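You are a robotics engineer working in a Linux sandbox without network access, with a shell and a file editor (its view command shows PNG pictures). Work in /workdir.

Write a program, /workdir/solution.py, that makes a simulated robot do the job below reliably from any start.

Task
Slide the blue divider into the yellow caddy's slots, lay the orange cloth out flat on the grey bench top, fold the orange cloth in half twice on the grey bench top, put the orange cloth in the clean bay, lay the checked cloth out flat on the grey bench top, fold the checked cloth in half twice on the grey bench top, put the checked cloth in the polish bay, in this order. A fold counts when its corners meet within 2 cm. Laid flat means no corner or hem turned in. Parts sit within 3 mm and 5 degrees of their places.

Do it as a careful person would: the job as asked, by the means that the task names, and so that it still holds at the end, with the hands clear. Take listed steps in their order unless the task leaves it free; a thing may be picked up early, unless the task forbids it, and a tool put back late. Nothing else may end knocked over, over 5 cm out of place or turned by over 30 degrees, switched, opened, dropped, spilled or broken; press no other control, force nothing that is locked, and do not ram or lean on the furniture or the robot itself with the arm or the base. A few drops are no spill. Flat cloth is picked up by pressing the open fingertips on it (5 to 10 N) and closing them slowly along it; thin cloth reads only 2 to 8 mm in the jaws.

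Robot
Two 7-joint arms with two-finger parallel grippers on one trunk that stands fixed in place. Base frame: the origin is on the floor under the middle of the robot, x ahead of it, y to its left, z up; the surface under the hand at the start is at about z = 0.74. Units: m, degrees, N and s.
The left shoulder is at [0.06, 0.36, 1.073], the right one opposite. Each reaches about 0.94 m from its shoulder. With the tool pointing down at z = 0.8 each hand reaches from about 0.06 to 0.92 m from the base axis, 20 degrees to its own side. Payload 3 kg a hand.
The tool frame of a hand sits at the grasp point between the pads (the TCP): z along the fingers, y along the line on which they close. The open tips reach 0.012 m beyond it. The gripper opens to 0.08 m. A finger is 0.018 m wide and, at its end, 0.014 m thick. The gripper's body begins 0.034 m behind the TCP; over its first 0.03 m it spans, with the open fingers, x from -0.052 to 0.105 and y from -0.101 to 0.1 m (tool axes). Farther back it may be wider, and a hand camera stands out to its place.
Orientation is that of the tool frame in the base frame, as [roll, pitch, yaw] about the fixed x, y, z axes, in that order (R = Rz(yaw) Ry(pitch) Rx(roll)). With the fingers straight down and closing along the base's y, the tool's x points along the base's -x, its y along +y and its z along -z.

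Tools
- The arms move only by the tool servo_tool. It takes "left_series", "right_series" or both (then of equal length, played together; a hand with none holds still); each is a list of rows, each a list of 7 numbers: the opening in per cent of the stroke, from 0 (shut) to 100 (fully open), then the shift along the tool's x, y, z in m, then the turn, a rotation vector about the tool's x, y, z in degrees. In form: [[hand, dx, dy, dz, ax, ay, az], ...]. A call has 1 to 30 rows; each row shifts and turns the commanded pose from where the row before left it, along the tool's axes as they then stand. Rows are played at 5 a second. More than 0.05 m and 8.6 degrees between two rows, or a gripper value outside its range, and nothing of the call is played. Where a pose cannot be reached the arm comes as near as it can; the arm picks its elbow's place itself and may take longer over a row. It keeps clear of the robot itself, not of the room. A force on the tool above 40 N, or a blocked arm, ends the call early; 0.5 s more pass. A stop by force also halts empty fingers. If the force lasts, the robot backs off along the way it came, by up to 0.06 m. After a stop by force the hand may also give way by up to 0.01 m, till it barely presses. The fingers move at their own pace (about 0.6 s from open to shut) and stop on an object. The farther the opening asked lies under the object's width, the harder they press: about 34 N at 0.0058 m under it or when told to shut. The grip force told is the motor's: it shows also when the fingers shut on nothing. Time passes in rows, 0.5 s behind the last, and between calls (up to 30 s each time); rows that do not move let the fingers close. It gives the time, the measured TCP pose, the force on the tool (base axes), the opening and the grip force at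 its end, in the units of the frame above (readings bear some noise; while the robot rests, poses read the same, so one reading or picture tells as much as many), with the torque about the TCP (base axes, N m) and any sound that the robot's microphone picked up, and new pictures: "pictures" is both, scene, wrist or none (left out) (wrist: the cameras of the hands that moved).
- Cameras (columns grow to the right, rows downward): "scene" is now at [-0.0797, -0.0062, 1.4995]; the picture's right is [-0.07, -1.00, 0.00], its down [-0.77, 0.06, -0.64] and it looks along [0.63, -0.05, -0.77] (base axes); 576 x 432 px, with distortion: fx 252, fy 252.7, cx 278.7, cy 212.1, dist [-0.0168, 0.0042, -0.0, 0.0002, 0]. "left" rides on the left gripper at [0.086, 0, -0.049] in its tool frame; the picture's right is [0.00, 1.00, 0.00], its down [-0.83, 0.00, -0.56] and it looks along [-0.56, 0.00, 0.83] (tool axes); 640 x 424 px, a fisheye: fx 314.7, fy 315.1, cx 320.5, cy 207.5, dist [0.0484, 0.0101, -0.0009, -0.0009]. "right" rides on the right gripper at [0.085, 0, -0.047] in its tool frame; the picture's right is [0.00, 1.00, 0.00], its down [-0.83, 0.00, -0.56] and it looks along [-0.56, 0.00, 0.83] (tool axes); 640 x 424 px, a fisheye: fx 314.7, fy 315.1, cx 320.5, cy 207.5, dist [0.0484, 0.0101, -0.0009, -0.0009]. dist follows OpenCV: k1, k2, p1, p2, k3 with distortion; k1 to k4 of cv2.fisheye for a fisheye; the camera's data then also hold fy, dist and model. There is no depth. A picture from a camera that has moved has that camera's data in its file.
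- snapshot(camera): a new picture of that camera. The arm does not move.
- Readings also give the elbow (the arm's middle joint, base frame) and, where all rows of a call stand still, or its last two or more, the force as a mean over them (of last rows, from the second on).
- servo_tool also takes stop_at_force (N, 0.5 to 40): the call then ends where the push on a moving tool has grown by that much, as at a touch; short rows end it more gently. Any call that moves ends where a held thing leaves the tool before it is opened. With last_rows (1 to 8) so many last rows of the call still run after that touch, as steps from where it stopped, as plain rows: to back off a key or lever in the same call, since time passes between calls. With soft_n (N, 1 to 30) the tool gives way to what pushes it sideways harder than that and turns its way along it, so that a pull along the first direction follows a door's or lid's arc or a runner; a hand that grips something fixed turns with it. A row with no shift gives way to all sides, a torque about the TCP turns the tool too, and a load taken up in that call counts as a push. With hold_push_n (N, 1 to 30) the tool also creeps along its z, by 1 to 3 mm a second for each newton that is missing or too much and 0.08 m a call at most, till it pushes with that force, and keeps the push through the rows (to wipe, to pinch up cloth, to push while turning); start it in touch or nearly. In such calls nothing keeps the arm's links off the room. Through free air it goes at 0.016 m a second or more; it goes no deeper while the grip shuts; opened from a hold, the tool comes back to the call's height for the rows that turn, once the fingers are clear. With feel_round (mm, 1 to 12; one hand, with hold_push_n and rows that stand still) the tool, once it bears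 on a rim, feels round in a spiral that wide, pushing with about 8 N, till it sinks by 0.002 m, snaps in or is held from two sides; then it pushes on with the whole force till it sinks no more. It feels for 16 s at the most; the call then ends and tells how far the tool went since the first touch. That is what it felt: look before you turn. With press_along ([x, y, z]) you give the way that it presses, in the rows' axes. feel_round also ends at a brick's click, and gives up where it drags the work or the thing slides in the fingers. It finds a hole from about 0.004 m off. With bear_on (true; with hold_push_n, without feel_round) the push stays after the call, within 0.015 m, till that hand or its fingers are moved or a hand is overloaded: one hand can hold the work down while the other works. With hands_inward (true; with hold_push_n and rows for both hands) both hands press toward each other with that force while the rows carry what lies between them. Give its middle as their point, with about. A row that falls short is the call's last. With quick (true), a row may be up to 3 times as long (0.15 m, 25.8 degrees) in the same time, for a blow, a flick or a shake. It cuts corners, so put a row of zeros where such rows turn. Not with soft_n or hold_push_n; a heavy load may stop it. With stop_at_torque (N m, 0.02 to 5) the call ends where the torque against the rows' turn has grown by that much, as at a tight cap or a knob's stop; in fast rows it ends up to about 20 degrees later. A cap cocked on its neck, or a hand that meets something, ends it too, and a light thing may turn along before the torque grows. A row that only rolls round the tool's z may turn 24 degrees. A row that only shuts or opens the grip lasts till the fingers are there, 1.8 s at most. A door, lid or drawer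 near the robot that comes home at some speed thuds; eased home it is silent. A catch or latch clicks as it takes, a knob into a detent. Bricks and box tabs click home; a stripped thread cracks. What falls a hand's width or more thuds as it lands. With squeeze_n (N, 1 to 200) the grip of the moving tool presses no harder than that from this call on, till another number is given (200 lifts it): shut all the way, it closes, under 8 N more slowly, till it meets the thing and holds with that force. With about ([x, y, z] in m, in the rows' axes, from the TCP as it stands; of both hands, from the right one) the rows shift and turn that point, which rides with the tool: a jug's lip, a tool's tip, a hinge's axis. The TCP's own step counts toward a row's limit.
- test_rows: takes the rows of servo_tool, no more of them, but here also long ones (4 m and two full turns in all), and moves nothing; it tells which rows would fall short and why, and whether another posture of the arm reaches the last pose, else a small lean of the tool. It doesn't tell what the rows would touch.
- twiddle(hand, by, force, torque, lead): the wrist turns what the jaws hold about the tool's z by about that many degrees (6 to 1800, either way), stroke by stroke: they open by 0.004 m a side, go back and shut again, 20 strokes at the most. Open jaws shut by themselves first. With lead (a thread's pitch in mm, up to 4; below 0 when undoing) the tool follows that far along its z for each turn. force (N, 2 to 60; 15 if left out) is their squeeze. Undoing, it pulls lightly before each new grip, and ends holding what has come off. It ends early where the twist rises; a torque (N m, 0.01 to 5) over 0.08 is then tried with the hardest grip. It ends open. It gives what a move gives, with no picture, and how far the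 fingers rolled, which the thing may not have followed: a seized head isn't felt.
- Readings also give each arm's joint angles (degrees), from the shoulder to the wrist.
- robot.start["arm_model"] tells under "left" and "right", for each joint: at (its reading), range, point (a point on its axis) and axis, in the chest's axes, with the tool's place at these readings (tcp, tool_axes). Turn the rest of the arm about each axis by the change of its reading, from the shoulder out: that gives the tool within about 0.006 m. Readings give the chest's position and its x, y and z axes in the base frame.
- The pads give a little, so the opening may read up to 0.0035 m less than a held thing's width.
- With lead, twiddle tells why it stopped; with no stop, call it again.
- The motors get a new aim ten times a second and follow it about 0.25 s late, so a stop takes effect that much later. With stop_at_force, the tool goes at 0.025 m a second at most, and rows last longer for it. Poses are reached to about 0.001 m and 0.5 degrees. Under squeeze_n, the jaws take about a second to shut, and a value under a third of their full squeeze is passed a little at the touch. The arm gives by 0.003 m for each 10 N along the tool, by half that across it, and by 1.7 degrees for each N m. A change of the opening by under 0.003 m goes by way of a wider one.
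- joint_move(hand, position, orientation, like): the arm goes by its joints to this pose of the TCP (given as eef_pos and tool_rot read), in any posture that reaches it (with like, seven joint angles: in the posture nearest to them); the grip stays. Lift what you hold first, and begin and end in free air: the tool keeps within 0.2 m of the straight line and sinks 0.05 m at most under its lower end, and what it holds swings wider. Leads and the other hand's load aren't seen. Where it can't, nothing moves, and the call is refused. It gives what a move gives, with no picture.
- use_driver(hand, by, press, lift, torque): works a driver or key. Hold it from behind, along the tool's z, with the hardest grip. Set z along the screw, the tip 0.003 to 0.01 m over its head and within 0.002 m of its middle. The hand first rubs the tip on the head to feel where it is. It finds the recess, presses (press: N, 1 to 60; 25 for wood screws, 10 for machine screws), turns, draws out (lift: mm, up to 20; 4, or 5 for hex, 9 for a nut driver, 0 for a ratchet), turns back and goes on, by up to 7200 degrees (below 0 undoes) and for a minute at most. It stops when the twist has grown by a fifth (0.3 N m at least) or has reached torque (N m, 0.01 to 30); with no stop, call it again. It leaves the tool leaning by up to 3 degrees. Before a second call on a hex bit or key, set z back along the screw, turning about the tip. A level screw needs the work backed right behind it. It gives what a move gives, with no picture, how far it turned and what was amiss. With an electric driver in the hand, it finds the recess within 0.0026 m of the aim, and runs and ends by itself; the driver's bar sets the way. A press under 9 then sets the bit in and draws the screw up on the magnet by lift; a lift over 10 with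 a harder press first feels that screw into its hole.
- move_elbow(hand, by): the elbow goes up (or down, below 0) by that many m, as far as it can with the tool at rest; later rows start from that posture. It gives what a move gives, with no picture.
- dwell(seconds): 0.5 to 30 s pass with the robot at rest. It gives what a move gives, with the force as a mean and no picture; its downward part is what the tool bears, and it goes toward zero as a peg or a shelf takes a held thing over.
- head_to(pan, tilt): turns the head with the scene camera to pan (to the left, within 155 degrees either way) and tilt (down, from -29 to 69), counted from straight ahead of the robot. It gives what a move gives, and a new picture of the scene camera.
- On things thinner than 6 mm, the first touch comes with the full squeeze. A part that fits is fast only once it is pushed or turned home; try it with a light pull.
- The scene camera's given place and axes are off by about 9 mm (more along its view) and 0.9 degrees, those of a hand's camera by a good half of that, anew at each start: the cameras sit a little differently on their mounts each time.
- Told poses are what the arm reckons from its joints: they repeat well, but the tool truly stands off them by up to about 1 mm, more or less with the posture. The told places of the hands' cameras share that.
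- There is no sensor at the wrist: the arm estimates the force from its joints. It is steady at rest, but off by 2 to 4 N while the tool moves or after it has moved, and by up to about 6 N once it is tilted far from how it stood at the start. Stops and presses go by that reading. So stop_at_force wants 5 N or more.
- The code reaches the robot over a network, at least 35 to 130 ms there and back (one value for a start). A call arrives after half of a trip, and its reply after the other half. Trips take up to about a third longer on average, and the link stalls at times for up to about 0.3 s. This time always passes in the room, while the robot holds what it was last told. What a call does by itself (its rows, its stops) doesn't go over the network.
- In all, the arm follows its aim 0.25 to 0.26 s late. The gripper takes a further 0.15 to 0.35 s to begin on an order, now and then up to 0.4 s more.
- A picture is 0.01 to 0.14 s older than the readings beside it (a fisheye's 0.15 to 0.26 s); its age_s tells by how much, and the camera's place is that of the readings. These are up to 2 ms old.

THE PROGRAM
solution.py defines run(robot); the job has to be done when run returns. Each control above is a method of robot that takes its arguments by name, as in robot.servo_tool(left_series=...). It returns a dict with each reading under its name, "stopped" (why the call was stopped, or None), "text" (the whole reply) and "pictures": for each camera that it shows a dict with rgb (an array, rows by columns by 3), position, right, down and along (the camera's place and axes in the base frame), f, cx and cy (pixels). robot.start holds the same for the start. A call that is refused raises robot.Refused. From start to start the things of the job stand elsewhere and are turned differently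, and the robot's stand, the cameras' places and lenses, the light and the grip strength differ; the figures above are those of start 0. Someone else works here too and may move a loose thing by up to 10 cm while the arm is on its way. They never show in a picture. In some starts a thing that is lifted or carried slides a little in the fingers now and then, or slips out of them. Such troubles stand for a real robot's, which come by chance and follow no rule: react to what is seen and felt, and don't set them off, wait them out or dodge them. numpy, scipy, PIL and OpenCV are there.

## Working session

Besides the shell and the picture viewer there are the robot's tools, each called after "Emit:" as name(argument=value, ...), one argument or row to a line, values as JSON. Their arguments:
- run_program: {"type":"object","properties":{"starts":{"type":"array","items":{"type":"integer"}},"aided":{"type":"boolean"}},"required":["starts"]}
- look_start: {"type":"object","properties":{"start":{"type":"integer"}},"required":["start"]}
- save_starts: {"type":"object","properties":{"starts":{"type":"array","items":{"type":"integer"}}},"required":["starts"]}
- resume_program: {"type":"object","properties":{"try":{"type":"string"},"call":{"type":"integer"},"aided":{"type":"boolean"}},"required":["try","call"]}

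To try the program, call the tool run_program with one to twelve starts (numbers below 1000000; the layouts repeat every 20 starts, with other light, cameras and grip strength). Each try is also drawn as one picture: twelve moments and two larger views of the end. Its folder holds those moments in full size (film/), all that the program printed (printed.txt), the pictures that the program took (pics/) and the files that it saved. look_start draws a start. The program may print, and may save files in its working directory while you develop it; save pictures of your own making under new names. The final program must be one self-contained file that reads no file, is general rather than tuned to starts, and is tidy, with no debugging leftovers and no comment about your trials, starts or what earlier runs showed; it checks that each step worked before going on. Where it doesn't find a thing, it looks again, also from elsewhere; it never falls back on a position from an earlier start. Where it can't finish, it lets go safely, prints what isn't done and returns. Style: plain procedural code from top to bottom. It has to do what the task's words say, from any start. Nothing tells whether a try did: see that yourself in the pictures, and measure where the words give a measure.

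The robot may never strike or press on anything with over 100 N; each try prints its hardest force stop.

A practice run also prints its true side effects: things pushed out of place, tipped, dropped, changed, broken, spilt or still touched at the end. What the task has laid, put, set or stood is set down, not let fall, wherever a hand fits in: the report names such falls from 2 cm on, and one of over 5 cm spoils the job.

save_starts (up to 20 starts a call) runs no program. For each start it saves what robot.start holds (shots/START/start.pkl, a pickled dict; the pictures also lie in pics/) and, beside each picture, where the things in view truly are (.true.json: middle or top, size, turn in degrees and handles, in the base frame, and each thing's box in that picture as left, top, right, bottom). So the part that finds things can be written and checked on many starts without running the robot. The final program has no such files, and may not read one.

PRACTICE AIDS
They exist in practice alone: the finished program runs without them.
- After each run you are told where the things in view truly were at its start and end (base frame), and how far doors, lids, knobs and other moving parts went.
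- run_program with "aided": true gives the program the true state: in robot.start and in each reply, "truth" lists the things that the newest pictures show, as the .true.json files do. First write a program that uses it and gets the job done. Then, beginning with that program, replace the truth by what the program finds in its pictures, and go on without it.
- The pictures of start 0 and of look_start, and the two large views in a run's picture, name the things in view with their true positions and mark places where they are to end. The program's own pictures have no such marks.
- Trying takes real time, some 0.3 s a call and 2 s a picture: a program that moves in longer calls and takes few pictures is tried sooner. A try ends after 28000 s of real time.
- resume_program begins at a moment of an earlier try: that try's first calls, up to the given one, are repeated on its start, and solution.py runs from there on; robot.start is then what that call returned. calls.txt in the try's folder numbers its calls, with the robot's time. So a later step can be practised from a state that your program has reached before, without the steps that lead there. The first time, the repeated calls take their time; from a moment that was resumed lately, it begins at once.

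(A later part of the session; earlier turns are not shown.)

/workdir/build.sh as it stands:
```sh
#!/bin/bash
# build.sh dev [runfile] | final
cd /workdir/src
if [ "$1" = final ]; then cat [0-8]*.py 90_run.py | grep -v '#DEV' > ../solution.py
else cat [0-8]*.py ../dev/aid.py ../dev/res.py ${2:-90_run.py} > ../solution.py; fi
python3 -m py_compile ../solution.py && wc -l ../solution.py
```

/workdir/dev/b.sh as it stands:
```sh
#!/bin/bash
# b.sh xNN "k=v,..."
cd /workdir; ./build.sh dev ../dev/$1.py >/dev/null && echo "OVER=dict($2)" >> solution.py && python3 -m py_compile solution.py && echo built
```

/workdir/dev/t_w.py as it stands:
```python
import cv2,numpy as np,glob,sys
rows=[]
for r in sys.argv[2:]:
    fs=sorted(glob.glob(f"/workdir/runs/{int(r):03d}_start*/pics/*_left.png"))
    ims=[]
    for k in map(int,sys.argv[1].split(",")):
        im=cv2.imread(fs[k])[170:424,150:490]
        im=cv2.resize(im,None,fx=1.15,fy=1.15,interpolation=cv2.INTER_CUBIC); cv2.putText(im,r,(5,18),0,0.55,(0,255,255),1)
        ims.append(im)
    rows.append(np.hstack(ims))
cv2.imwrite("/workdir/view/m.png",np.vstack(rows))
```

View /workdir/view/m.png

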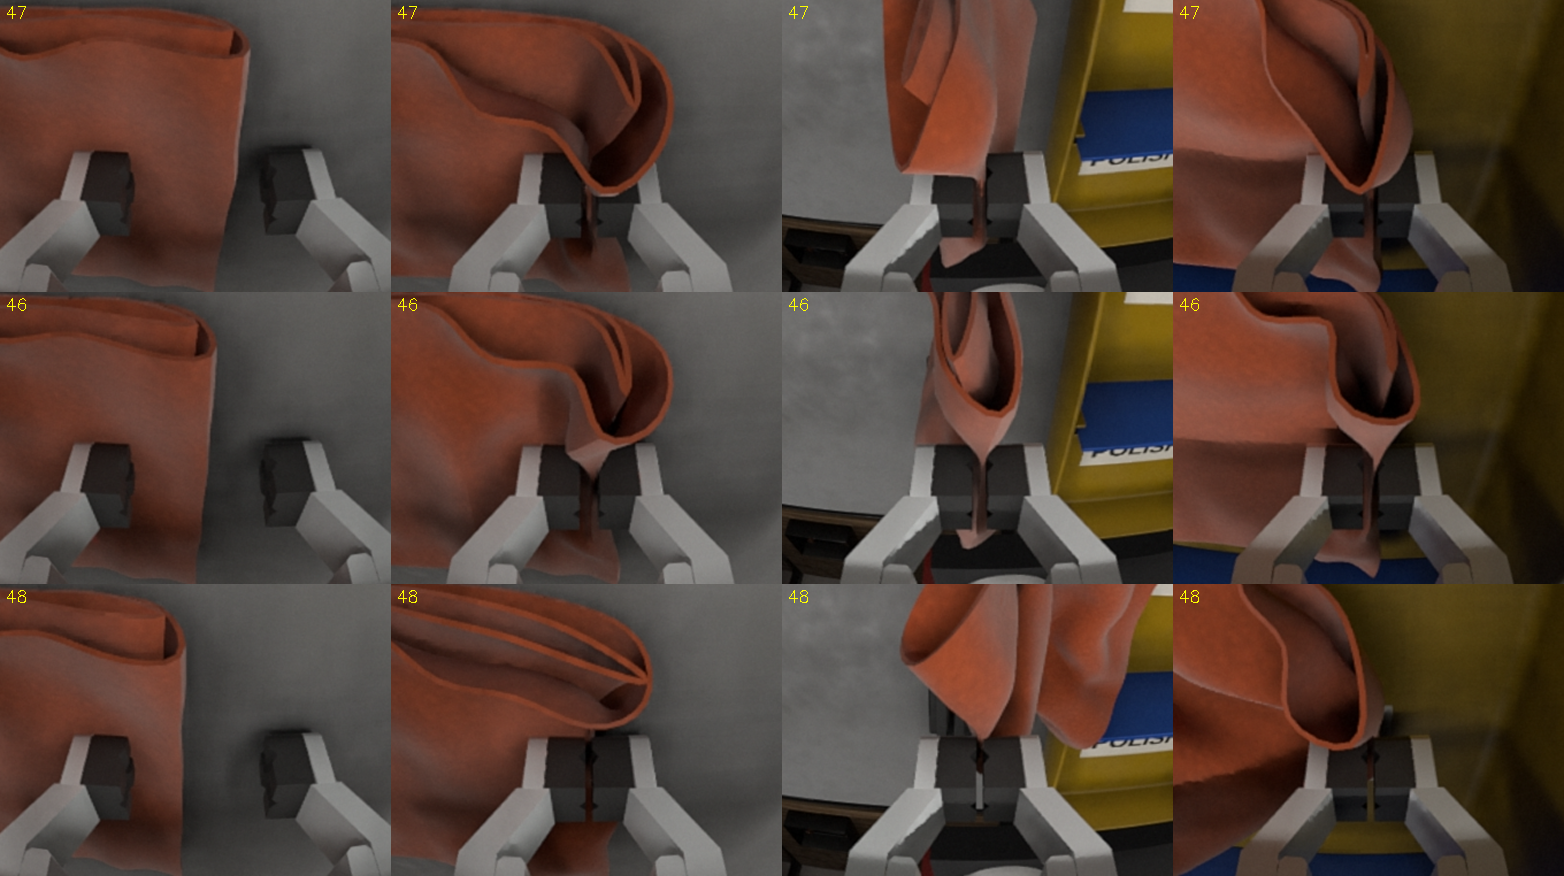

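```bash
cd /workdir; dev/b.sh x27 "depth=0.026"
```

```text
built
```

Emit:
resume_program(
  try="044_start111",
  call=133,
  aided=true,
)

```text
start 111: the program ran to its end; ended at 305 s after 16 calls; force stops 0; side effects: none; picture: runs/049_start111/film.png
truly, at the start (base frame, m): blue divider middle [0.551, 0.437, 0.78], turned -94.0 degrees; orange cloth middle [0.512, -0.271, 0.758], its own corners [[0.489, -0.289, 0.741], [0.45, -0.206, 0.741], [0.538, -0.183, 0.741], [0.585, -0.351, 0.741]], 30% lying open; grey bench top top [0.745, 0.295, 0.74], turned 90.0 degrees; clean bay top [0.67, 0.25, 0.744], turned -180.0 degrees; checked cloth middle [0.738, -0.255, 0.757], its own corners [[0.794, -0.303, 0.744], [0.783, -0.192, 0.743], [0.73, -0.143, 0.744], [0.703, -0.316, 0.745]], 27% lying open; polish bay top [0.48, 0.25, 0.744], turned -180.0 degrees; yellow wiper caddy middle [0.575, 0.25, 0.767], turned -180.0 degrees; divider rest middle [0.551, 0.437, 0.751], turned -94.0 degrees
truly, at the end (base frame, m): blue divider middle [0.574, 0.249, 0.778], turned -180.0 degrees; orange cloth middle [0.671, 0.253, 0.748], its own corners [[0.737, 0.318, 0.751], [0.738, 0.312, 0.745], [0.739, 0.316, 0.748], [0.737, 0.319, 0.749]], 26% lying open; grey bench top top [0.745, 0.295, 0.74], turned 90.0 degrees; clean bay top [0.67, 0.25, 0.744], turned 180.0 degrees; checked cloth middle [0.77, -0.423, 0.758], its own corners [[0.725, -0.461, 0.742], [0.77, -0.379, 0.749], [0.819, -0.42, 0.741], [0.715, -0.387, 0.741]], 19% lying open; polish bay top [0.48, 0.25, 0.744], turned 180.0 degrees; yellow wiper caddy middle [0.575, 0.25, 0.767], turned 180.0 degrees; divider rest middle [0.551, 0.437, 0.751], turned -94.0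 degrees
```

```bash
cd /workdir; dev/b.sh x27 "depth=0.020"
```

```text
built
```

Emit:
resume_program(
  try="044_start111",
  call=133,
  aided=true,
)

```text
start 111: the program ran to its end; ended at 305 s after 16 calls; force stops 0; side effects: none; picture: runs/050_start111/film.png
truly, at the start (base frame, m): blue divider middle [0.551, 0.437, 0.78], turned -94.0 degrees; orange cloth middle [0.512, -0.271, 0.758], its own corners [[0.489, -0.289, 0.741], [0.45, -0.206, 0.741], [0.538, -0.183, 0.741], [0.585, -0.351, 0.741]], 30% lying open; grey bench top top [0.745, 0.295, 0.74], turned 90.0 degrees; clean bay top [0.67, 0.25, 0.744], turned -180.0 degrees; checked cloth middle [0.738, -0.255, 0.757], its own corners [[0.794, -0.303, 0.744], [0.783, -0.192, 0.743], [0.73, -0.143, 0.744], [0.703, -0.316, 0.745]], 27% lying open; polish bay top [0.48, 0.25, 0.744], turned -180.0 degrees; yellow wiper caddy middle [0.575, 0.25, 0.767], turned -180.0 degrees; divider rest middle [0.551, 0.437, 0.751], turned -94.0 degrees
truly, at the end (base frame, m): blue divider middle [0.574, 0.249, 0.778], turned -180.0 degrees; orange cloth middle [0.696, 0.259, 0.752], its own corners [[0.76, 0.273, 0.792], [0.73, 0.317, 0.745], [0.76, 0.296, 0.78], [0.758, 0.294, 0.786]], 24% lying open; grey bench top top [0.745, 0.295, 0.74], turned 90.0 degrees; clean bay top [0.67, 0.25, 0.744], turned -180.0 degrees; checked cloth middle [0.77, -0.423, 0.758], its own corners [[0.725, -0.461, 0.742], [0.77, -0.379, 0.749], [0.819, -0.42, 0.741], [0.715, -0.387, 0.741]], 19% lying open; polish bay top [0.48, 0.25, 0.744], turned -180.0 degrees; yellow wiper caddy middle [0.575, 0.25, 0.767], turned -180.0 degrees; divider rest middle [0.551, 0.437, 0.751],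 turned -94.0 degrees
```

```bash
cd /workdir; for r in 049 050; do grep -E "TRY|pinch|edge|hang|DOWN|stowed|STOWED" runs/${r}_start111/log.txt | cut -c1-130; done; python3 dev/t_w.py -5,-4,-3,-2 49 50
```

```text
TRY {'depth': 0.026} [[0.5523, 0.0102], [0.5384, -0.1227], [0.4046, -0.1175], [0.4127, 0.019]]
pinch #6 t=284(19) | L [0.5243, -0.0321, 0.7558] F[3.1, -0.5, 11.7] w4.4 elb 0.20 [14, 8, -9, 127, 2, 45, -76]
    edge ora [[409, 24, 747], [417, 25, 741], [408, 23, 743], [405, 22, 744]] open 0.25 top 0.762 sides [10, 9, 3, 5]
    hang ora [[741, 442, 778], [734, 427, 774], [743, 437, 775], [738, 437, 772]] open 0.08 top 0.91 sides [17, 13, 6, 8]
DOWN [132. 136. 135. 138.]
    stowed ora [[737, 318, 751], [738, 312, 745], [739, 316, 748], [737, 319, 749]] open 0.26 top 0.76 sides [9, 5, 4, 2]
STOWED [147. 144.] out [81. 76.] area 1.10 PAIRS [2. 4. 4. 5. 8. 9.]
TRY {'depth': 0.02} [[0.5527, 0.0101], [0.5374, -0.1227], [0.4046, -0.1175], [0.4127, 0.019]]
pinch #6 t=284(19) | L [0.5311, -0.0325, 0.756] F[3.3, -0.6, 11.8] w2.4 elb 0.20 [14, 8, -9, 127, 2, 45, -76]
    edge ora [[433, 33, 746], [425, 27, 741], [415, 26, 744], [413, 25, 745]] open 0.24 top 0.77 sides [11, 10, 2, 22]
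    hang ora [[772, 456, 824], [724, 388, 776], [772, 411, 793], [786, 411, 801]] open 0.13 top 0.922 sides [96, 56, 16, 52]
DOWN [ 88. 136. 119. 111.]
    stowed ora [[760, 273, 792], [730, 317, 745], [760, 296, 780], [758, 294, 786]] open 0.24 top 0.792 sides [71, 51, 7, 22]
STOWED [152. 159.] out [101. 106.] area 1.07 PAIRS [ 7. 22. 26. 51. 55. 71.]
```

View /workdir/view/m.png

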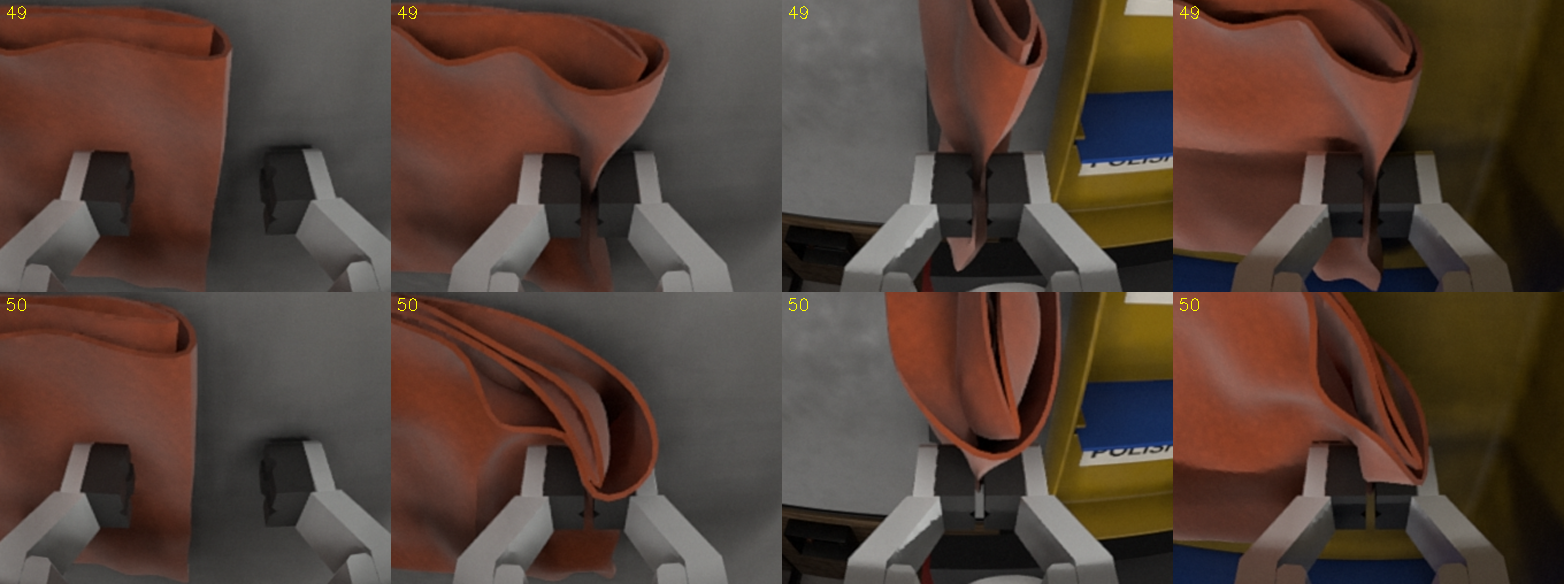

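```bash
cd /workdir; grep -h -B2 -A1 "SHORT" runs/045_start*/log.txt | grep -v "^--" | cut -c1-330 | head -90
```

```text
pair score 0.85 fingers False [ 0.402 -0.261] [ 0.516 -0.237] off true [ 5. 28.]
   STOP call 56 stopped in row 2 (right hand): the arm was blocked; the commanded pose is now the measured one
   SHORT [[0.012, 0.41, 0.134, 73.961, 15.646, 0.3], [0.059, 0.017, 0.351, 73.961, 39.846, 0.0]] stopped in row 2 (right hand): the arm was blocked; the commanded pose is now the measured one
   straighten left [-58.0, 47.7, 83.8, 132.0, -58.5, 59.5, -27.4]
FOLDED True blunt 7 stray 3 quad [135. 273. 135. 278.] PAIRS [  4.   6. 274. 274. 278. 278.]
FOLD_SECOND orange True
   SHORT [[0.0, 0.013, 0.048, 1.446, 0.9, 0.0], [0.001, 0.0, 0.045, 0.054, 0.2, 0.1]] stops so far: 1
look11 #129 t=297(1222) elb 0.28 [36, -1, -2, 110, -20, 85, -51]
    seen ora [[363, -214, 741], [366, -212, 743], [589, -53, 747], [589, -52, 741]] open 0.52 top 0.748 sides [4, 274, 6, 278]
FOLDED True blunt 8 stray 3 quad [133. 273. 136. 279.] PAIRS [  4.   6. 274. 274. 278. 278.]
   SHORT [[0.001, 0.0, 0.035, 0.134, 0.165, 0.2], [0.001, 0.001, 0.022, 0.166, 0.035, 0.1]] stops so far: 1
look12 #132 t=306(1240) elb 0.28 [13, 0, 21, 110, -19, 85, -52]
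FOLDED True blunt 6 stray 4 quad [137. 274. 135. 275.] PAIRS [  3.   5. 277. 278. 278. 279.]
FOLD_SECOND checked True
   SHORT [[0.003, 0.017, 0.048, 1.748, 1.17, 0.2], [0.002, 0.001, 0.045, 0.352, 0.112, 0.1]] stops so far: 3, the hardest at 40 N
look24 #274 t=664(2664) elb 0.27 [38, -1, -3, 110, -20, 85, -51]
    seen che [[365, -213, 746], [364, -214, 741], [592, -53, 741], [592, -55, 743]] open 0.51 top 0.75 sides [5, 279, 3, 277]
FOLDED True blunt 6 stray 4 quad [137. 273. 135. 277.] PAIRS [  3.   5. 277. 278. 278. 279.]
   SHORT [[0.002, 0.015, 0.05, 1.648, 0.77, 0.1], [0.001, 0.002, 0.045, 0.052, 0.015, 0.3]] stops so far: 3, the hardest at 40 N
look25 #277 t=674(2675) elb 0.28 [36, -1, -2, 110, -20, 85, -52]
    seen che [[365, -213, 746], [364, -214, 741], [592, -53, 741], [592, -55, 743]] open 0.51 top 0.75 sides [5, 279, 3, 277]
FOLDED True blunt 7 stray 5 quad [137. 273. 133. 278.] PAIRS [  3.   5. 277. 278. 278. 279.]
   SHORT [[0.0, 0.001, 0.035, 0.116, 0.082, 0.3], [0.001, 0.001, 0.023, 0.216, 0.118, 0.1]] stops so far: 3, the hardest at 40 N
look26 #280 t=685(2689) elb 0.28 [8, -1, 26, 110, -20, 85, -52]
pinch #174 t=390(1949) | R [0.4366, 0.0032, 0.7558] F[-0.8, 0.9, 10.5] w4.6 elb 0.35 [48, 31, -3, 130, 5, 18, 2]
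   STOP call 176 stopped in row 11 (right hand): the arm was blocked; the commanded pose is now the measured one
   SHORT [[0.005, 0.016, 0.004, 2.0, 0.2, 0.0]] stopped in row 11 (right hand): the arm was blocked; the commanded pose is now the measured one
SET DOWN #176 t=395(1990) | R [0.5147, -0.3653, 1.0785] F[0.2, -0.1, 1.2] w4.2 elb 0.12 [36, -20, -34, 135, -12, 62, -79]
state orange share 0.36 stalled 2 open 0.4
pair score 2.41 fingers True [ 0.564 -0.173] [ 0.686 -0.377] off true [4. 2.]
   SHORT [[0.002, 0.01, 0.048, 0.789, 0.1, 0.2], [0.002, 0.001, 0.046, 0.211, 0.1, 0.0]] stops so far: 1
look21 #245 t=576(2633) elb 0.28 [41, 19, -16, 85, -16, 87, -62]
state orange share 0.29 stalled 0 open 0.3
pair score 0.84 fingers False [ 0.354 -0.211] [ 0.387 -0.343] off true [ 6. 54.]
   SHORT [[0.001, 0.003, 0.047, 0.057, 0.03, 0.0], [0.001, 0.0, 0.044, 0.057, 0.039, 0.1]] head pan, tilt: [-5.2, 51.6]
   straighten right [24.0, -6.3, -20.9, 165.2, 26.8, 25.8, -126.2]
state orange share 0.29 stalled 0 open 0.3
pair score 1.17 fingers False [ 0.353 -0.211] [ 0.385 -0.342] off true [ 6. 53.]
   SHORT [[0.001, 0.002, 0.036, 0.175, 0.03, 0.0], [0.001, 0.001, 0.023, 0.025, 0.123, 0.3]] head pan, tilt: [-5.2, 51.6]
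   straighten right [-42.7, -8.1, 49.9, 164.0, 41.5, 29.4, -136.4]
pair score 1.18 fingers True [ 0.42  -0.186] [ 0.489 -0.347] off true [18.  6.]
   straighten right [9.9, -17.1, 18.5, 127.3, -16.4, 80.7, -58.4]
   SHORT [[0.001, 0.0, 0.013, 0.031, 0.03, 0.0], [0.0, 0.0, 0.0, 0.069, 0.053, 0.0]] head pan, tilt: [-5.2, 51.6]
look06 #68 t=122(388) elb 0.23 [-4, -20, 31, 128, -12, 79, -63]
touch #118 t=246(967) | L [0.4366, -0.0188, 0.754] F[0.7, -0.3, 5.7] w20.1 | R [0.4221, -0.2609, 0.7558] F[-0.8, -0.8, 0.9] w19.6 elb 0.20 [-1, 21, 13, 148, -4, 26, 16]
   STOP call 119 stopped in row 5 (right hand): the force on the tool passed its limit at 40 N (the readings are from after the stop); the commanded pose is now the me
   SHORT [[0.234, 0.001, 0.002, 0.1, 0.1, 0.0], [0.235, 0.0, 0.002, 0.0, 0.1, 0.0]] stopped in row 5 (right hand): the force on the tool passed its limit at 40 N (the readings are from after the stop); the commanded pose is now the measured one
slid #119 t=248(976) | L [0.4488, -0.0197, 0.7542] F[-1.6, -3.1, 6.6] w20.1 | R [0.4339, -0.2609, 0.7566] F[0.1, -0.2, 0.4] w19.6 elb 0.20 [-1, 22, 13, 146, -4, 27, 16]
pinch #151 t=322(1355) | L [0.5106, -0.1267, 0.7602] F[-0.7, 0.3, -0.6] w4.0 elb 0.23 [10, 30, 4, 125, 22, 33, -131]
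    closed ora [[404, -168, 741], [585, -41, 741], [582, -44, 743], [406, -167, 744]] open 0.42 top 0.78 sides [221, 5, 215, 4]
   SHORT [[0.0, 0.0, 0.089, 0.1, 0.2, 0.0], [0.0, 0.001, 0.077, 0.1, 0.0, 0.3]] stops so far: 1, the hardest at 40 N
SET DOWN #153 t=324(1367) | L [0.5101, -0.1268, 0.8052] F[-0.1, -2.5, -0.7] w4.0 | R [0.5698, -0.2091, 0.8151] F[0.1, 0.0, -1.4] w3.2 elb 0.23 [11, 25, 3, 126, 21, 37, -129]
state orange share 0.28 stalled 0 open 0.3
pair score 0.82 fingers False [ 0.453 -0.257] [ 0.486 -0.39 ] off true [ 4. 51.]
   SHORT [[0.001, 0.011, 0.047, 0.463, 0.27, 0.4], [0.0, 0.001, 0.045, 0.337, 0.107, 0.2]] head pan, tilt: [-7.0, 47.3]
   straighten right [21.7, 8.3, -25.0, 146.4, 30.4, 34.0, -134.5]
look06 #90 t=176(762) elb 0.34 [37, 17, 9, 86, -19, 95, -42]
    seen ora [[529, 16, 1119], [512, -15, 925], [432, 43, 787], [505, 56, 870]] open 0.12 top 1.138 sides [197, 170, 111, 253]
   SHORT [[0.005, 0.025, 0.001, 0.0, 0.3, 0.1], [0.0, 0.0, 0.0, 0.0, 0.2, 0.0]] head pan, tilt: [-7.0, 47.3]
   SHORT [[0.008, 0.013, 0.007, 0.2, 1.6, 0.1], [0.0, 0.0, 0.0, 0.1, 0.0, 0.1]] head pan, tilt: [-7.0, 47.3]
look07 #103 t=199(890) elb 0.32 [34, 9, 16, 97, -18, 93, -38]
    seen ora [[467, 19, 1121], [440, -27, 928], [394, 27, 787], [447, 35, 870]] open 0.12 top 1.138 sides [200, 158, 99, 252]
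   SHORT [[0.006, 0.024, 0.0, 0.2, 0.1, 0.4], [0.0, 0.0, 0.0, 0.1, 0.0, 0.0]] head pan, tilt: [-7.0, 47.3]
   SHORT [[0.009, 0.012, 0.008, 0.3, 1.3, 0.3], [0.0, 0.0, 0.0, 0.2, 0.0, 0.0]] head pan, tilt: [-7.0, 47.3]
look08 #116 t=222(1023) elb 0.32 [32, 9, 18, 97, -18, 93, -37]
    seen ora [[445, 56, 1126], [455, -8, 932], [376, 14, 788], [439, 57, 869]] open 0.12 top 1.138 sides [205, 166, 111, 257]
   SHORT [[0.008, 0.021, 0.0, 0.3, 0.2, 0.0], [0.0, 0.0, 0.001, 0.2, 0.1, 0.4]] head pan, tilt: [-7.0, 47.3]
   SHORT [[0.009, 0.013, 0.01, 0.1, 1.5, 0.2], [0.0, 0.0, 0.001, 0.3, 0.1, 0.2]] head pan, tilt: [-7.0, 47.3]
   straighten right [14.7, -8.1, 23.1, 117.6, -15.9, 84.8, -49.6]
touch #126 t=280(1265) | L [0.5078, -0.1146, 0.7539] F[-0.5, 1.4, 0.8] w20.2 | R [0.434, -0.3488, 0.7558] F[-0.1, -0.1, 4.6] w19.9 elb 0.25 [7, 21, -4, 149, 6, 26, -2]
   SHORT [[0.013, 0.001, 0.001, 0.2, 0.2, 0.2], [0.0, 0.001, 0.001, 0.0, 0.1, 0.0]] head pan, tilt: [-7.0, 50.2]
slid #127 t=284(1292) | L [0.7016, -0.1152, 0.7537] F[-4.1, -0.1, 5.5] w20.2 | R [0.641, -0.3482, 0.7554] F[-4.6, -0.2, 12.2] w19.9 elb 0.25 [5, 42, -4, 106, 5, 48, -2]
touch #74 t=123(427) | L [0.3622, -0.2255, 0.7564] F[1.0, 0.2, 4.6] w39.4 | R [0.3897, -0.3262, 0.7565] F[-0.9, 2.4, 7.3] w40.2 elb 0.23 [22, 18, -10, 156, 68, 18, -160]
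pinch #75 t=134(495) | L [0.363, -0.2253, 0.7563] F[1.5, 0.2, 10.0] w1.9 | R [0.3906, -0.3267, 0.7566] F[3.5, -3.3, 14.6] w3.0 elb 0.23 [21, 18, -10, 156, 68, 18, -160]
   SHORT [[0.0, 0.001, 0.035, 0.1, 0.3, 0.2], [0.001, 0.001, 0.021, 0.1, 0.2, 0.4]] head pan, tilt: [-2.6, 51.7]
SET DOWN #76 t=135(510) | L [0.3632, -0.2241, 0.801] F[-0.2, -0.1, -0.1] w1.9 | R [0.3893, -0.326, 0.8151] F[2.5, -1.1, -0.3] w2.9 elb 0.20 [26, 3, -18, 163, 43, 22, -139]
   SHORT [[0.001, 0.002, 0.01, 0.1, 0.0, 0.2], [0.001, 0.0, 0.001, 0.0, 0.0, 0.1]] head pan, tilt: [-2.6, 51.7]
look04 #81 t=144(560) elb 0.21 [5, -18, 22, 127, -15, 80, -60]
touch #171 t=404(2084) | L [0.3942, -0.003, 0.7541] F[-0.2, 0.2, 3.5] w19.8 | R [0.3941, -0.2382, 0.7562] F[1.2, 0.2, 5.7] w19.5 elb 0.22 [7, 19, 10, 152, 2, 23, 15]
   STOP call 172 stopped in row 4 (right hand): the force on the tool passed its limit at 40 N (the readings are from after the stop); the commanded pose is now the me
   SHORT [[0.274, 0.001, 0.002, 0.1, 0.0, 0.1], [0.274, 0.001, 0.002, 0.0, 0.1, 0.1]] stopped in row 4 (right hand): the force on the tool passed its limit at 40 N (the readings are from after the stop); the commanded pose is now the measured one
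slid #172 t=405(2088) | L [0.4035, -0.0037, 0.7542] F[0.3, 0.4, 0.4] w19.8 | R [0.4032, -0.2377, 0.7563] F[1.5, 0.5, 1.9] w19.5 elb 0.22 [7, 20, 10, 151, 2, 24, 15]
touch #179 t=421(2110) | L [0.4043, -0.0046, 0.7542] F[-0.2, -0.2, 2.5] w20.0 | R [0.3959, -0.2342, 0.7563] F[0.6, 0.0, 6.6] w20.0 elb 0.27 [31, 20, -9, 151, 21, 25, 2]
   STOP call 180 stopped in row 6 (right hand): the force on the tool passed its limit at 40 N (the readings are from after the stop); the commanded pose is now the me
   SHORT [[0.238, 0.001, 0.002, 0.2, 0.1, 0.2], [0.239, 0.0, 0.002, 0.1, 0.0, 0.1]] stopped in row 6 (right hand): the force on the tool passed its limit at 40 N (the readings are from after the stop); the commanded pose is now the measured one
slid #180 t=423(2117) | L [0.442, -0.0035, 0.7543] F[0.0, -0.4, 4.9] w20.2 | R [0.4335, -0.2343, 0.7567] F[2.9, -0.9, 1.0] w20.0 elb 0.27 [30, 22, -10, 145, 19, 29, 2]
touch #317 t=770(2984) | L [0.4204, -0.0091, 0.7544] F[-0.4, 3.3, 6.2] w20.3 | R [0.4186, -0.2331, 0.7561] F[1.8, -0.1, 4.5] w19.5 elb 0.21 [4, 22, 12, 148, 0, 26, 16]
   STOP call 318 stopped in row 6 (right hand): the force on the tool passed its limit at 40 N (the readings are from after the stop); the commanded pose is now the me
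   SHORT [[0.221, 0.001, 0.002, 0.1, 0.1, 0.1], [0.22, 0.001, 0.002, 0.0, 0.1, 0.0]] stopped in row 6 (right hand): the force on the tool passed its limit at 40 N (the readings are from after the stop); the commanded pose is now the measured one
slid #318 t=771(2992) | L [0.4565, -0.0096, 0.7546] F[0.2, -1.0, 4.8] w20.3 | R [0.4556, -0.2326, 0.757] F[1.4, 0.8, 0.9] w19.5 elb 0.21 [4, 24, 11, 141, -1, 29, 16]
```

```bash
cd /workdir; python3 dev/t_f3.py 45 | cut -c1-220; for s in 116 118 123; do echo == $s; grep -E "FOLD_SECOND|RESTORED|FOLDED|^pinch|unfold" runs/045_start$s/log.txt | awk '/FOLD_SECOND/{p=1} p' | sed -E 's/elb.*//' | cut -c1-120 | head -24; done
```

```text
== 116
FOLD_SECOND orange True
pinch #195 t=390(1607) | R [0.5484, -0.2332, 0.7555] F[1.3, 0.8, 13.5] w6.7 
RESTORED
FOLDED True blunt 8 stray 4 quad [136. 262. 135. 275.] PAIRS [  3.   6. 271. 272. 273. 274.]
pinch #206 t=416(1739) | R [0.5494, -0.2308, 0.7555] F[-1.8, 0.9, 10.1] w6.7 
RESTORED
FOLDED False blunt 10 stray 5 quad [136. 255. 135. 274.] PAIRS [  3.   6. 269. 270. 271. 272.]
unfold 0.48
pinch #223 t=449(1908) | L [0.6058, -0.1143, 0.7553] F[-0.8, 1.8, 5.2] w2.4 | R [0.4198, -0.2474, 0.7547] F[4.7, 0.7, 5.
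pinch #244 t=495(2063) | L [0.6546, -0.0578, 0.7541] F[-1.1, 0.9, 6.7] w2.4 | R [0.6529, -0.2853, 0.7537] F[0.0, 0.1, 4.
pinch #263 t=539(2184) | L [0.5544, -0.0559, 0.7539] F[-1.9, 1.7, 7.5] w2.4 | R [0.5541, -0.2896, 0.7537] F[1.5, -0.6, 8
FOLDED True blunt 7 stray 3 quad [136. 271. 135. 277.] PAIRS [  5.   9. 272. 273. 278. 279.]
FOLD_SECOND orange True
pinch #275 t=572(2313) | R [0.5507, -0.2328, 0.7556] F[1.9, -0.4, 9.9] w5.4 
pinch #279 t=582(2387) | L [0.507, -0.1773, 0.7608] F[-0.1, 2.0, 1.7] w4.6 
FOLDED True blunt 5 stray 2 quad [137. 139. 136. 139.] PAIRS [ 4.  7.  8.  8. 10. 11.]
pinch #295 t=609(2497) | L [0.4657, -0.0752, 0.7554] F[3.4, 0.7, 13.4] w5.9 
pinch #309 t=646(2644) | R [0.7439, -0.4495, 0.7577] F[-0.6, 0.0, 12.1] w6.5 
pinch #319 t=669(2742) | L [0.559, -0.051, 0.757] F[-1.4, 4.1, 7.0] w3.8 | R [0.5836, -0.1724, 0.7554] F[0.5, -1.8, 5.8]
pinch #332 t=710(2936) | L [0.6169, -0.1603, 0.7562] F[-0.3, 2.0, 7.4] w1.9 | R [0.674, -0.2896, 0.7566] F[-0.8, -1.0, 8
pinch #344 t=744(3058) | L [0.5118, -0.0431, 0.754] F[-2.5, 0.7, 6.4] w2.4 | R [0.5179, -0.2688, 0.7543] F[0.1, 1.5, 11.
pinch #356 t=784(3180) | L [0.4953, -0.0792, 0.7547] F[-2.5, 1.3, 8.3] w7.0 | R [0.5083, -0.3074, 0.7538] F[-0.9, 0.4, 6
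== 118
FOLD_SECOND orange True
pinch #127 t=285(1299) | R [0.5506, -0.1846, 0.7558] F[-2.1, 0.2, 14.3] w6.1 
RESTORED
FOLDED True blunt 7 stray 4 quad [132. 267. 135. 274.] PAIRS [  3.   7. 272. 275. 276. 278.]
pinch #136 t=308(1428) | R [0.5499, -0.1876, 0.7559] F[1.0, 1.6, 13.1] w6.5 
RESTORED
FOLDED True blunt 8 stray 5 quad [135. 265. 133. 276.] PAIRS [  3.   7. 274. 276. 277. 279.]
pinch #145 t=331(1544) | R [0.5525, -0.1901, 0.7559] F[2.1, 0.2, 13.0] w6.9 
RESTORED
FOLDED True blunt 7 stray 4 quad [134. 267. 133. 276.] PAIRS [  3.   7. 274. 276. 277. 279.]
pinch #154 t=354(1656) | R [0.5534, -0.1928, 0.7558] F[0.8, 0.6, 9.7] w5.6 
RESTORED
FOLDED True blunt 8 stray 6 quad [135. 262. 133. 275.] PAIRS [  3.   7. 272. 275. 276. 278.]
unfold 0.48
pinch #165 t=380(1794) | L [0.6173, -0.0808, 0.7552] F[-0.7, 1.1, 4.8] w5.0 | R [0.421, -0.2099, 0.7561] F[-0.7, -0.4, 8
pinch #181 t=413(1977) | R [0.3211, -0.0082, 0.7538] F[-2.2, -3.2, 16.1] w2.4 
pinch #191 t=444(2078) | L [0.578, -0.003, 0.7557] F[1.9, 0.3, 10.8] w5.0 | R [0.5319, -0.2614, 0.7539] F[-0.6, 0.3, 8.6
pinch #203 t=477(2182) | L [0.6957, -0.0145, 0.7548] F[3.8, -0.4, 6.3] w3.6 | R [0.548, -0.1942, 0.7541] F[-2.8, 0.6, 5.
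pinch #215 t=510(2290) | L [0.5062, -0.0072, 0.7543] F[3.2, -0.7, 6.9] w5.4 | R [0.4935, -0.2364, 0.7538] F[-3.1, -0.7, 
pinch #234 t=555(2430) | L [0.5476, -0.0026, 0.7543] F[2.1, -1.2, 7.0] w2.4 | R [0.5655, -0.2369, 0.7541] F[0.5, 1.0, 7.
FOLDED True blunt 6 stray 5 quad [132. 273. 133. 279.] PAIRS [  4.   4. 274. 277. 278. 281.]
FOLD_SECOND orange True
pinch #248 t=584(2534) | R [0.5474, -0.1817, 0.7559] F[0.7, 0.2, 13.4] w3.7 
pinch #252 t=589(2566) | L [0.5061, -0.1269, 0.7613] F[2.1, 1.1, 0.0] w4.3 
== 123
FOLD_SECOND orange True
pinch #123 t=267(1212) | R [0.5627, -0.1835, 0.7554] F[-2.5, -0.8, 14.2] w3.2 
pinch #127 t=273(1265) | L [0.5188, -0.1269, 0.7608] F[-1.3, -0.5, -0.2] w4.0 
FOLDED True blunt 4 stray 3 quad [137. 136. 136. 142.] PAIRS [ 4.  6.  6.  8. 10. 14.]
pinch #141 t=300(1455) | L [0.522, -0.023, 0.7553] F[3.5, -0.5, 9.6] w3.6 
pinch #155 t=336(1694) | R [0.7435, -0.4105, 0.76] F[-5.3, -0.2, 16.3] w7.2 
pinch #165 t=360(1866) | L [0.5516, -0.0067, 0.7588] F[-3.1, -1.1, 12.9] w3.4 | R [0.5529, -0.1258, 0.7568] F[-0.9, -1.2
pinch #178 t=408(2110) | L [0.6267, -0.0141, 0.7569] F[-0.5, -1.6, 7.6] w2.8 | R [0.5507, -0.1269, 0.7542] F[1.0, 1.0, 5
pinch #191 t=444(2226) | L [0.5897, -0.0042, 0.7556] F[-1.7, -0.6, 3.2] w2.2 | R [0.4794, -0.1459, 0.754] F[-0.8, -1.7, 
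pinch #213 t=497(2376) | L [0.5072, -0.0261, 0.7539] F[-0.8, -0.6, 6.0] w2.0 | R [0.5129, -0.2396, 0.7537] F[-0.4, -1.1,
pinch #232 t=545(2513) | L [0.5624, 0.0052, 0.7538] F[-1.0, -0.8, 4.9] w2.2 | R [0.5532, -0.2278, 0.7537] F[0.0, -1.3, 1
FOLDED True blunt 5 stray 3 quad [137. 274. 136. 279.] PAIRS [  5.   6. 272. 274. 276. 279.]
FOLD_SECOND checked True
pinch #246 t=576(2634) | R [0.5617, -0.1856, 0.7556] F[0.2, -0.3, 11.1] w10.8 
RESTORED
FOLDED False blunt 10 stray 9 quad [137. 255. 135. 281.] PAIRS [  5.   5. 272. 274. 275. 277.]
unfold 0.48
pinch #258 t=611(2743) | L [0.6238, -0.0716, 0.7551] F[-0.5, 1.7, 3.5] w3.6 | R [0.4301, -0.2105, 0.755] F[0.7, -1.3, 9.
pinch #273 t=643(2872) | R [0.3838, 0.0002, 0.7563] F[-2.2, -1.5, 18.3] w3.6 
pinch #283 t=674(2980) | L [0.5894, -0.0086, 0.7551] F[0.7, -1.5, 5.9] w3.8 | R [0.6252, -0.2226, 0.7547] F[-1.8, 0.4, 7
pinch #295 t=706(3101) | L [0.624, -0.0008, 0.7547] F[0.2, 0.0, 5.7] w1.4 | R [0.5774, -0.2305, 0.7546] F[-1.8, -0.8, 6.
pinch #307 t=744(3206) | L [0.6368, -0.0456, 0.7542] F[0.8, -0.4, 4.9] w7.2 | R [0.4778, -0.2033, 0.7544] F[-0.6, -1.3, 
pinch #319 t=775(3303) | L [0.5075, -0.0065, 0.754] F[-1.0, -0.7, 5.2] w2.2 | R [0.4929, -0.2377, 0.7539] F[-2.1, -0.8, 
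```

```bash
cd /workdir; cat dev/t_f3.py | head -30; python3 dev/t_f3.py 045 | cut -c1-200; cat dev/t_g.py; head -5 runs/045_start116/calls.txt; ls runs/045_start116/pics | head -5
```

```text
# corner offsets through fold 2 and the stow, in the cloth's own axes: u = crease2 -> near hem, v = crease1 -> hem side; layers sorted
import sys,re,glob,json,numpy as np
def C(l): return np.array(json.loads(re.search(r'(\[\[.*?\]\])',l).group(1)),float)
for f in sorted(glob.glob('/workdir/runs/%s_start*/log.txt'%sys.argv[1])):
    L=open(f).read().split('\n'); st=re.search(r'start(\d+)',f).group(1); last=None; order=None
    for i,l in enumerate(L):
        if l.strip().startswith('seen'): last=C(l)
        if l.startswith('FOLDED') and 'PAIRS [' in l:
            p=[float(x) for x in re.search(r'PAIRS \[(.*)\]',l).group(1).split()]
            if p[5]>200:
                c=last; far=np.argsort(-c[:,0])[:2]; near=np.argsort(-c[:,0])[2:]
                top=lambda ix:ix[np.argsort(-c[ix,2])]
                far,near=top(far),top(near); order=[near[0],near[1],far[1],far[0]]
                a=np.radians(35); U=np.array([np.cos(a),np.sin(a)]); V=np.array([-np.sin(a),np.cos(a)])
                strip='strip(top-bot) near u%+3.0f v%+3.0f far u%+3.0f v%+3.0f'%(-(c[near[0]]-c[near[1]])[:2]@U,(c[near[0]]-c[near[1]])[:2]@V,(c[far[0]]-c[far[1]])[:2]@U,(c[far[0]]-c[far[1]])[:2]@V)
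            else:
                c=last[order]; d=c-np.median(c,0)
                print(st,strip,'| fold',' '.join('(%+3.0f,%+3.0f,%2.0f)'%(-x[0],x[1],z-740) for x,z in zip(d,c[:,2])),'max %2.0f'%p[5],l.split()[1],re.search(r'quad \[(.*?)\]',l).group(1).replace('.',''))
        for tag in ('edge','stowed'):
            if l.strip().startswith(tag+' ') and order is not None:
                c=C(l)[order]; d=c-np.median(c,0)
                if tag=='edge': uv=np.column_stack([-d[:,0],d[:,1]])
                else: s=1 if 'ora' in l else -1; uv=np.column_stack([s*d[:,1],s*d[:,0]])
                extra=re.search(r' w([\d.]+)',L[i-1]).group(1) if tag=='edge' else L[i+1][:45]
                print(' '*47,'%-6s'%tag,' '.join('(%+3.0f,%+3.0f,%2.0f)'%(*x,z-740) for x,z in zip(uv,c[:,2])),'max %2.0f'%max(np.linalg.norm(a-b) for a in c for b in c),extra)
112 strip(top-bot) near u -4 v -0 far u -1 v -1 | fold ( -2, +0, 6) ( +5, +1, 4) ( +2, +0, 2) ( -7, +0, 1) max 12 True 135 138 135 141
                                                edge   ( -4, -0, 6) ( +6, +0, 4) ( +4, -0, 2) ( -6, +0, 1) max 12 4.0
                                                stowed (-16, +6, 5) ( +4, +2, 8) ( +4, -4, 7) ( -4, -2, 5) max 23 STOWED [145. 144.] out [77. 80.] area 1.04 PA
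112 strip(top-bot) near u -1 v +0 far u -1 v -2 | fold ( -1, +0,12) ( +1, -0, 4) ( +1, -2, 3) (-12, +4, 1) max 16 True 132 138 141 140
                                                edge   ( -1, +1,11) ( +2, -1, 3) ( +1, -3, 2) (-12, +3, 1) max 15 8.1
112 strip(top-bot) near u -1 v +0 far u -1 v -2 | fold ( -1, +0,12) ( +3, -0, 3) ( +1, -2, 2) (-11, +6, 1) max 16 True 133 143 144 134
                                                edge   ( -4, +2,12) ( +4, -2, 3) ( +4, -3, 2) ( -8, +4, 1) max 14 4.4
                                                stowed (-14,+10,16) ( +4, +2, 8) ( +2, -2, 7) ( -2, -6, 5) max 22 STOWED [150. 142.] out [81. 80.] area 0.99 PA
113 strip(top-bot) near u -1 v +3 far u -0 v +3 | fold ( -4, +4, 4) (+11,-10, 3) ( +4, -4, 5) (-15, +4, 1) max 30 False 133 137 138 149
113 strip(top-bot) near u +3 v +1 far u -5 v -0 | fold ( -2, +2, 7) ( +4, -4, 8) ( +2, -2, 7) (-12, +4, 1) max 20 True 132 138 141 141
                                                edge   ( -2, +2, 7) ( +4, -3, 8) ( +2, -2, 7) (-14, +3, 1) max 19 4.2
                                                stowed (-16,+10, 5) ( +3, -2,15) ( +0, -0,13) ( +0, +0, 5) max 24 STOWED [143. 147.] out [77. 74.] area 1.02 PA
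114 strip(top-bot) near u -1 v +0 far u -2 v +0 | fold (+59,-44, 5) (+59,-42, 1) (-61,+44, 1) (-59,+42, 3) max 149 False 144 164 123 150
114 strip(top-bot) near u -7 v -0 far u +5 v-10 | fold ( -0, +1, 7) ( +3, +6, 4) ( -0, -1, 3) ( -2,-17, 1) max 24 True 135 135 134 143
                                                edge   ( -1, +2, 6) ( +3, +6, 4) ( +1, -2, 3) ( -1,-18, 1) max 25 3.2
                                                stowed ( -5, -4,15) ( +6, +3,15) ( +5, -3,13) ( -6,+12, 5) max 20 STOWED [147. 144.] out [81. 83.] area 1.01 PA
116 strip(top-bot) near u -5 v -1 far u -1 v -2 | fold ( -2, -1, 7) ( +2, +1, 7) ( +2, -4, 1) ( -6, +2, 1) max 11 True 137 139 136 139
                                                edge   ( -7, -0, 6) ( +5, +0, 8) ( +4, -4, 1) ( -4, +2, 1) max 13 5.9
                                                stowed (-14, -2,11) ( +2, +3,11) ( +2, -3, 6) ( -2, +2, 5) max 17 STOWED [141. 140.] out [75. 78.] area 0.99 PA
117 strip(top-bot) near u -1 v -2 far u -1 v -2 | fold ( -0, -1, 6) ( +0, +3, 3) ( +2, +0, 1) (-12, +0, 1) max 13 True 134 136 137 140
                                                edge   ( -2, -1, 5) ( +2, +3, 3) ( +2, +0, 1) (-12, +0, 1) max 15 3.6
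                                                stowed (-13, +4, 8) ( +3, +2, 9) ( +3, -2, 7) ( -3, -2, 5) max 17 STOWED [143. 144.] out [80. 81.] area 1.02 PA
117 strip(top-bot) near u -3 v +2 far u +0 v -1 | fold ( -4, +1, 6) ( +5, -1, 5) ( +4, -7, 1) (-17, +8, 1) max 26 True 135 139 142 145
                                                edge   ( -4, +1, 6) ( +5, -1, 4) ( +4, -6, 1) (-18, +8, 1) max 26 7.3
                                                stowed ( -5, -0,10) ( +1, -0, 8) ( +1, -7, 7) ( -1, +3, 5) max 10 STOWED [160. 166.] out [85. 83.] area 1.00 PA
118 strip(top-bot) near u -4 v +2 far u +3 v -2 | fold ( +1, -2, 5) ( +2, -4, 7) (-11, +4, 1) ( -1, +2, 1) max 16 True 134 138 134 138
                                                edge   ( +0, -2, 5) ( +0, -4, 7) (-10, +5, 1) ( -0, +2, 1) max 15 8.1
118 strip(top-bot) near u -4 v +2 far u +3 v -2 | fold ( +1, -2, 5) ( -0, -3, 7) (-10, +6, 1) ( -0, +2, 1) max 15 True 130 135 138 139
                                                edge   ( +5, -5, 7) (-13, +2, 5) ( -5, +3, 1) ( +5, -2, 1) max 19 3.4
                                                stowed ( +2, -2,14) (-29,+14, 5) ( -2, +1, 5) ( +3, -1, 5) max 36 STOWED [152. 149.] out [75. 85.] area 1.05 PA
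119 strip(top-bot) near u -3 v +0 far u -0 v +1 | fold ( -0, -0, 8) ( +2, +0, 7) ( +0, -4, 1) (-10, +2, 1) max 13 True 133 138 139 141
                                                edge   ( -1, -1, 8) ( +2, +1, 7) ( +1, -3, 1) ( -9, +3, 1) max 13 4.4
                                                stowed ( +0, -2,12) ( +0, +5,11) ( +2, -1, 5) ( -6, +1, 5) max 10 STOWED [142. 141.] out [77. 80.] area 1.02 PA
119 strip(top-bot) near u +0 v +0 far u -6 v -2 | fold ( -0, +2,14) ( +4, -1, 5) ( +0, +1, 3) ( -8, -3, 1) max 16 True 134 141 137 139
                                                edge   ( -2, +3, 9) ( +6, -1, 4) ( +2, +1, 3) ( -6, -3, 1) max 12 3.8
                                                stowed (-12, +0,23) ( +6, -4,11) ( +2, +2, 9) ( -2, -0, 5) max 21 STOWED [136. 148.] out [75. 78.] area 0.93 PA
121 strip(top-bot) near u -3 v +3 far u -1 v +2 | fold ( -2, +0, 8) ( +2, +2, 7) ( +2, -4, 1) (-10, -0, 2) max 13 True 132 137 141 142
                                                edge   ( -2, -0, 9) ( +2, +2, 9) ( +4, -4, 1) (-10, +0, 2) max 14 7.2
                                                stowed (-10, -6,11) ( +4, +2,15) ( +4, -2, 5) ( -4, +2, 6) max 16 STOWED [142. 138.] out [77. 73.] area 1.02 PA
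121 strip(top-bot) near u -5 v -2 far u -0 v +1 | fold ( -0, +0,18) ( +2, +2,12) ( +0, +0, 3) ( -4, -1, 1) max 17 True 134 139 138 144
                                                edge   ( -1, -0,18) ( +3, +2,12) ( +1, +0, 3) ( -4, -0, 1) max 17 11.3
121 strip(top-bot) near u -5 v -2 far u -0 v +1 | fold ( -2, -0,18) ( +4, +2,13) ( +2, +0, 3) ( -4, -0, 1) max 17 True 136 141 139 137
                                                edge   ( -4, +0,17) ( +4, +2,12) ( +2, +0, 3) ( -2, -1, 1) max 16 3.1
                                                stowed ( -8,-18,21) ( +2, +0,17) ( +2, -0, 8) ( -2, +2, 5) max 27 STOWED [149. 134.] out [71. 81.] area 0.91 PA
122 strip(top-bot) near u -0 v -1 far u -3 v -0 | fold ( +2, -2, 6) ( +2, +0, 4) ( -2, +4, 3) ( -8, -0, 1) max 10 True 134 135 139 142
                                                edge   ( -2, -2, 6) ( +6, +0, 4) ( +2, +4, 4) ( -4, +0, 1) max 11 3.2
                                                stowed (-16, +5, 5) ( +6, -7, 8) ( +3, +2, 8) ( -3, -2, 6) max 25 STOWED [147. 130.] out [71. 76.] area 0.92 PA
123 strip(top-bot) near u -3 v +0 far u +1 v +1 | fold ( +0, +0, 5) ( +6, +0, 2) ( -0, -1, 1) ( -8, +1, 1) max 14 True 137 136 136 142
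                                                edge   ( -2, +0, 5) ( +8, +0, 2) ( +2, -2, 1) ( -7, +1, 1) max 15 3.6
                                                stowed (-10, +2,10) ( +4, +2, 8) ( +2, -2, 7) ( -2, -4, 5) max 13 STOWED [142. 142.] out [76. 80.] area 1.01 PA
# wrist pictures after fold pinches: RUN [FIRST|SECOND] [max]
import sys,re,glob,cv2,numpy as np
out=[]
for f in sorted(glob.glob('/workdir/runs/%s_start*/log.txt'%sys.argv[1])):
    d=f[:-8]; L=open(f).read().split('\n'); C=[l.split() for l in open(d+'/calls.txt') if l[0].isdigit() or l.strip()[:1].isdigit()]
    pics=sorted(p for p in glob.glob(d+'/pics/*.png') if not p.split('/')[-1].startswith('000'))
    snaps=[int(c[0]) for c in C if any('snapshot' in x for x in c)]
    mode=''
    for i,l in enumerate(L):
        if l.startswith('FOLD_'): mode=l
        if l.startswith('state'): mode=''
        if 'gathered' in l and sys.argv[2] in mode:
            p=[x for x in L[:i] if x.startswith('pinch')][-1]; n=int(re.search(r'#(\d+)',p).group(1))+1
            h=[x for x in L[i+1:i+4] if x.startswith('hoisted')]
            w=lambda x:'/'.join(re.findall(r' w([\d.]+)',x))
            out.append((float(w(p).split('/')[0]),pics[snaps.index(n)],'%s #%d %s > %s'%(d[-3:],n,w(p),w(h[0]) if h else 'R')))
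out.sort(); lo,hi=map(float,sys.argv[3:5]); out=[o for o in out if lo<=o[0]<=hi][:24]
T=[]
for _,p,t in out:
    im=cv2.imread(p); im=np.clip(im*(115/np.median(im)),0,255).astype(np.uint8)
    im=cv2.resize(im[245:355,240:400][::-1,::-1],None,fx=3,fy=3,interpolation=cv2.INTER_CUBIC); cv2.putText(im,t,(5,322),0,0.6,(255,255,255),2); T.append(im)
while len(T)%4: T.append(T[0]*0)
cv2.imwrite('/workdir/view/m.png',np.vstack([np.hstack(T[i:i+4]) for i in range(0,len(T),4)]))
1 2.5 s servo_tool
2 2.5 s snapshot
3 2.6 s snapshot
4 5.9 s servo_tool
5 6.0 s snapshot
000_left.json
000_left.png
000_right.json
000_right.png
000_scene.json
```

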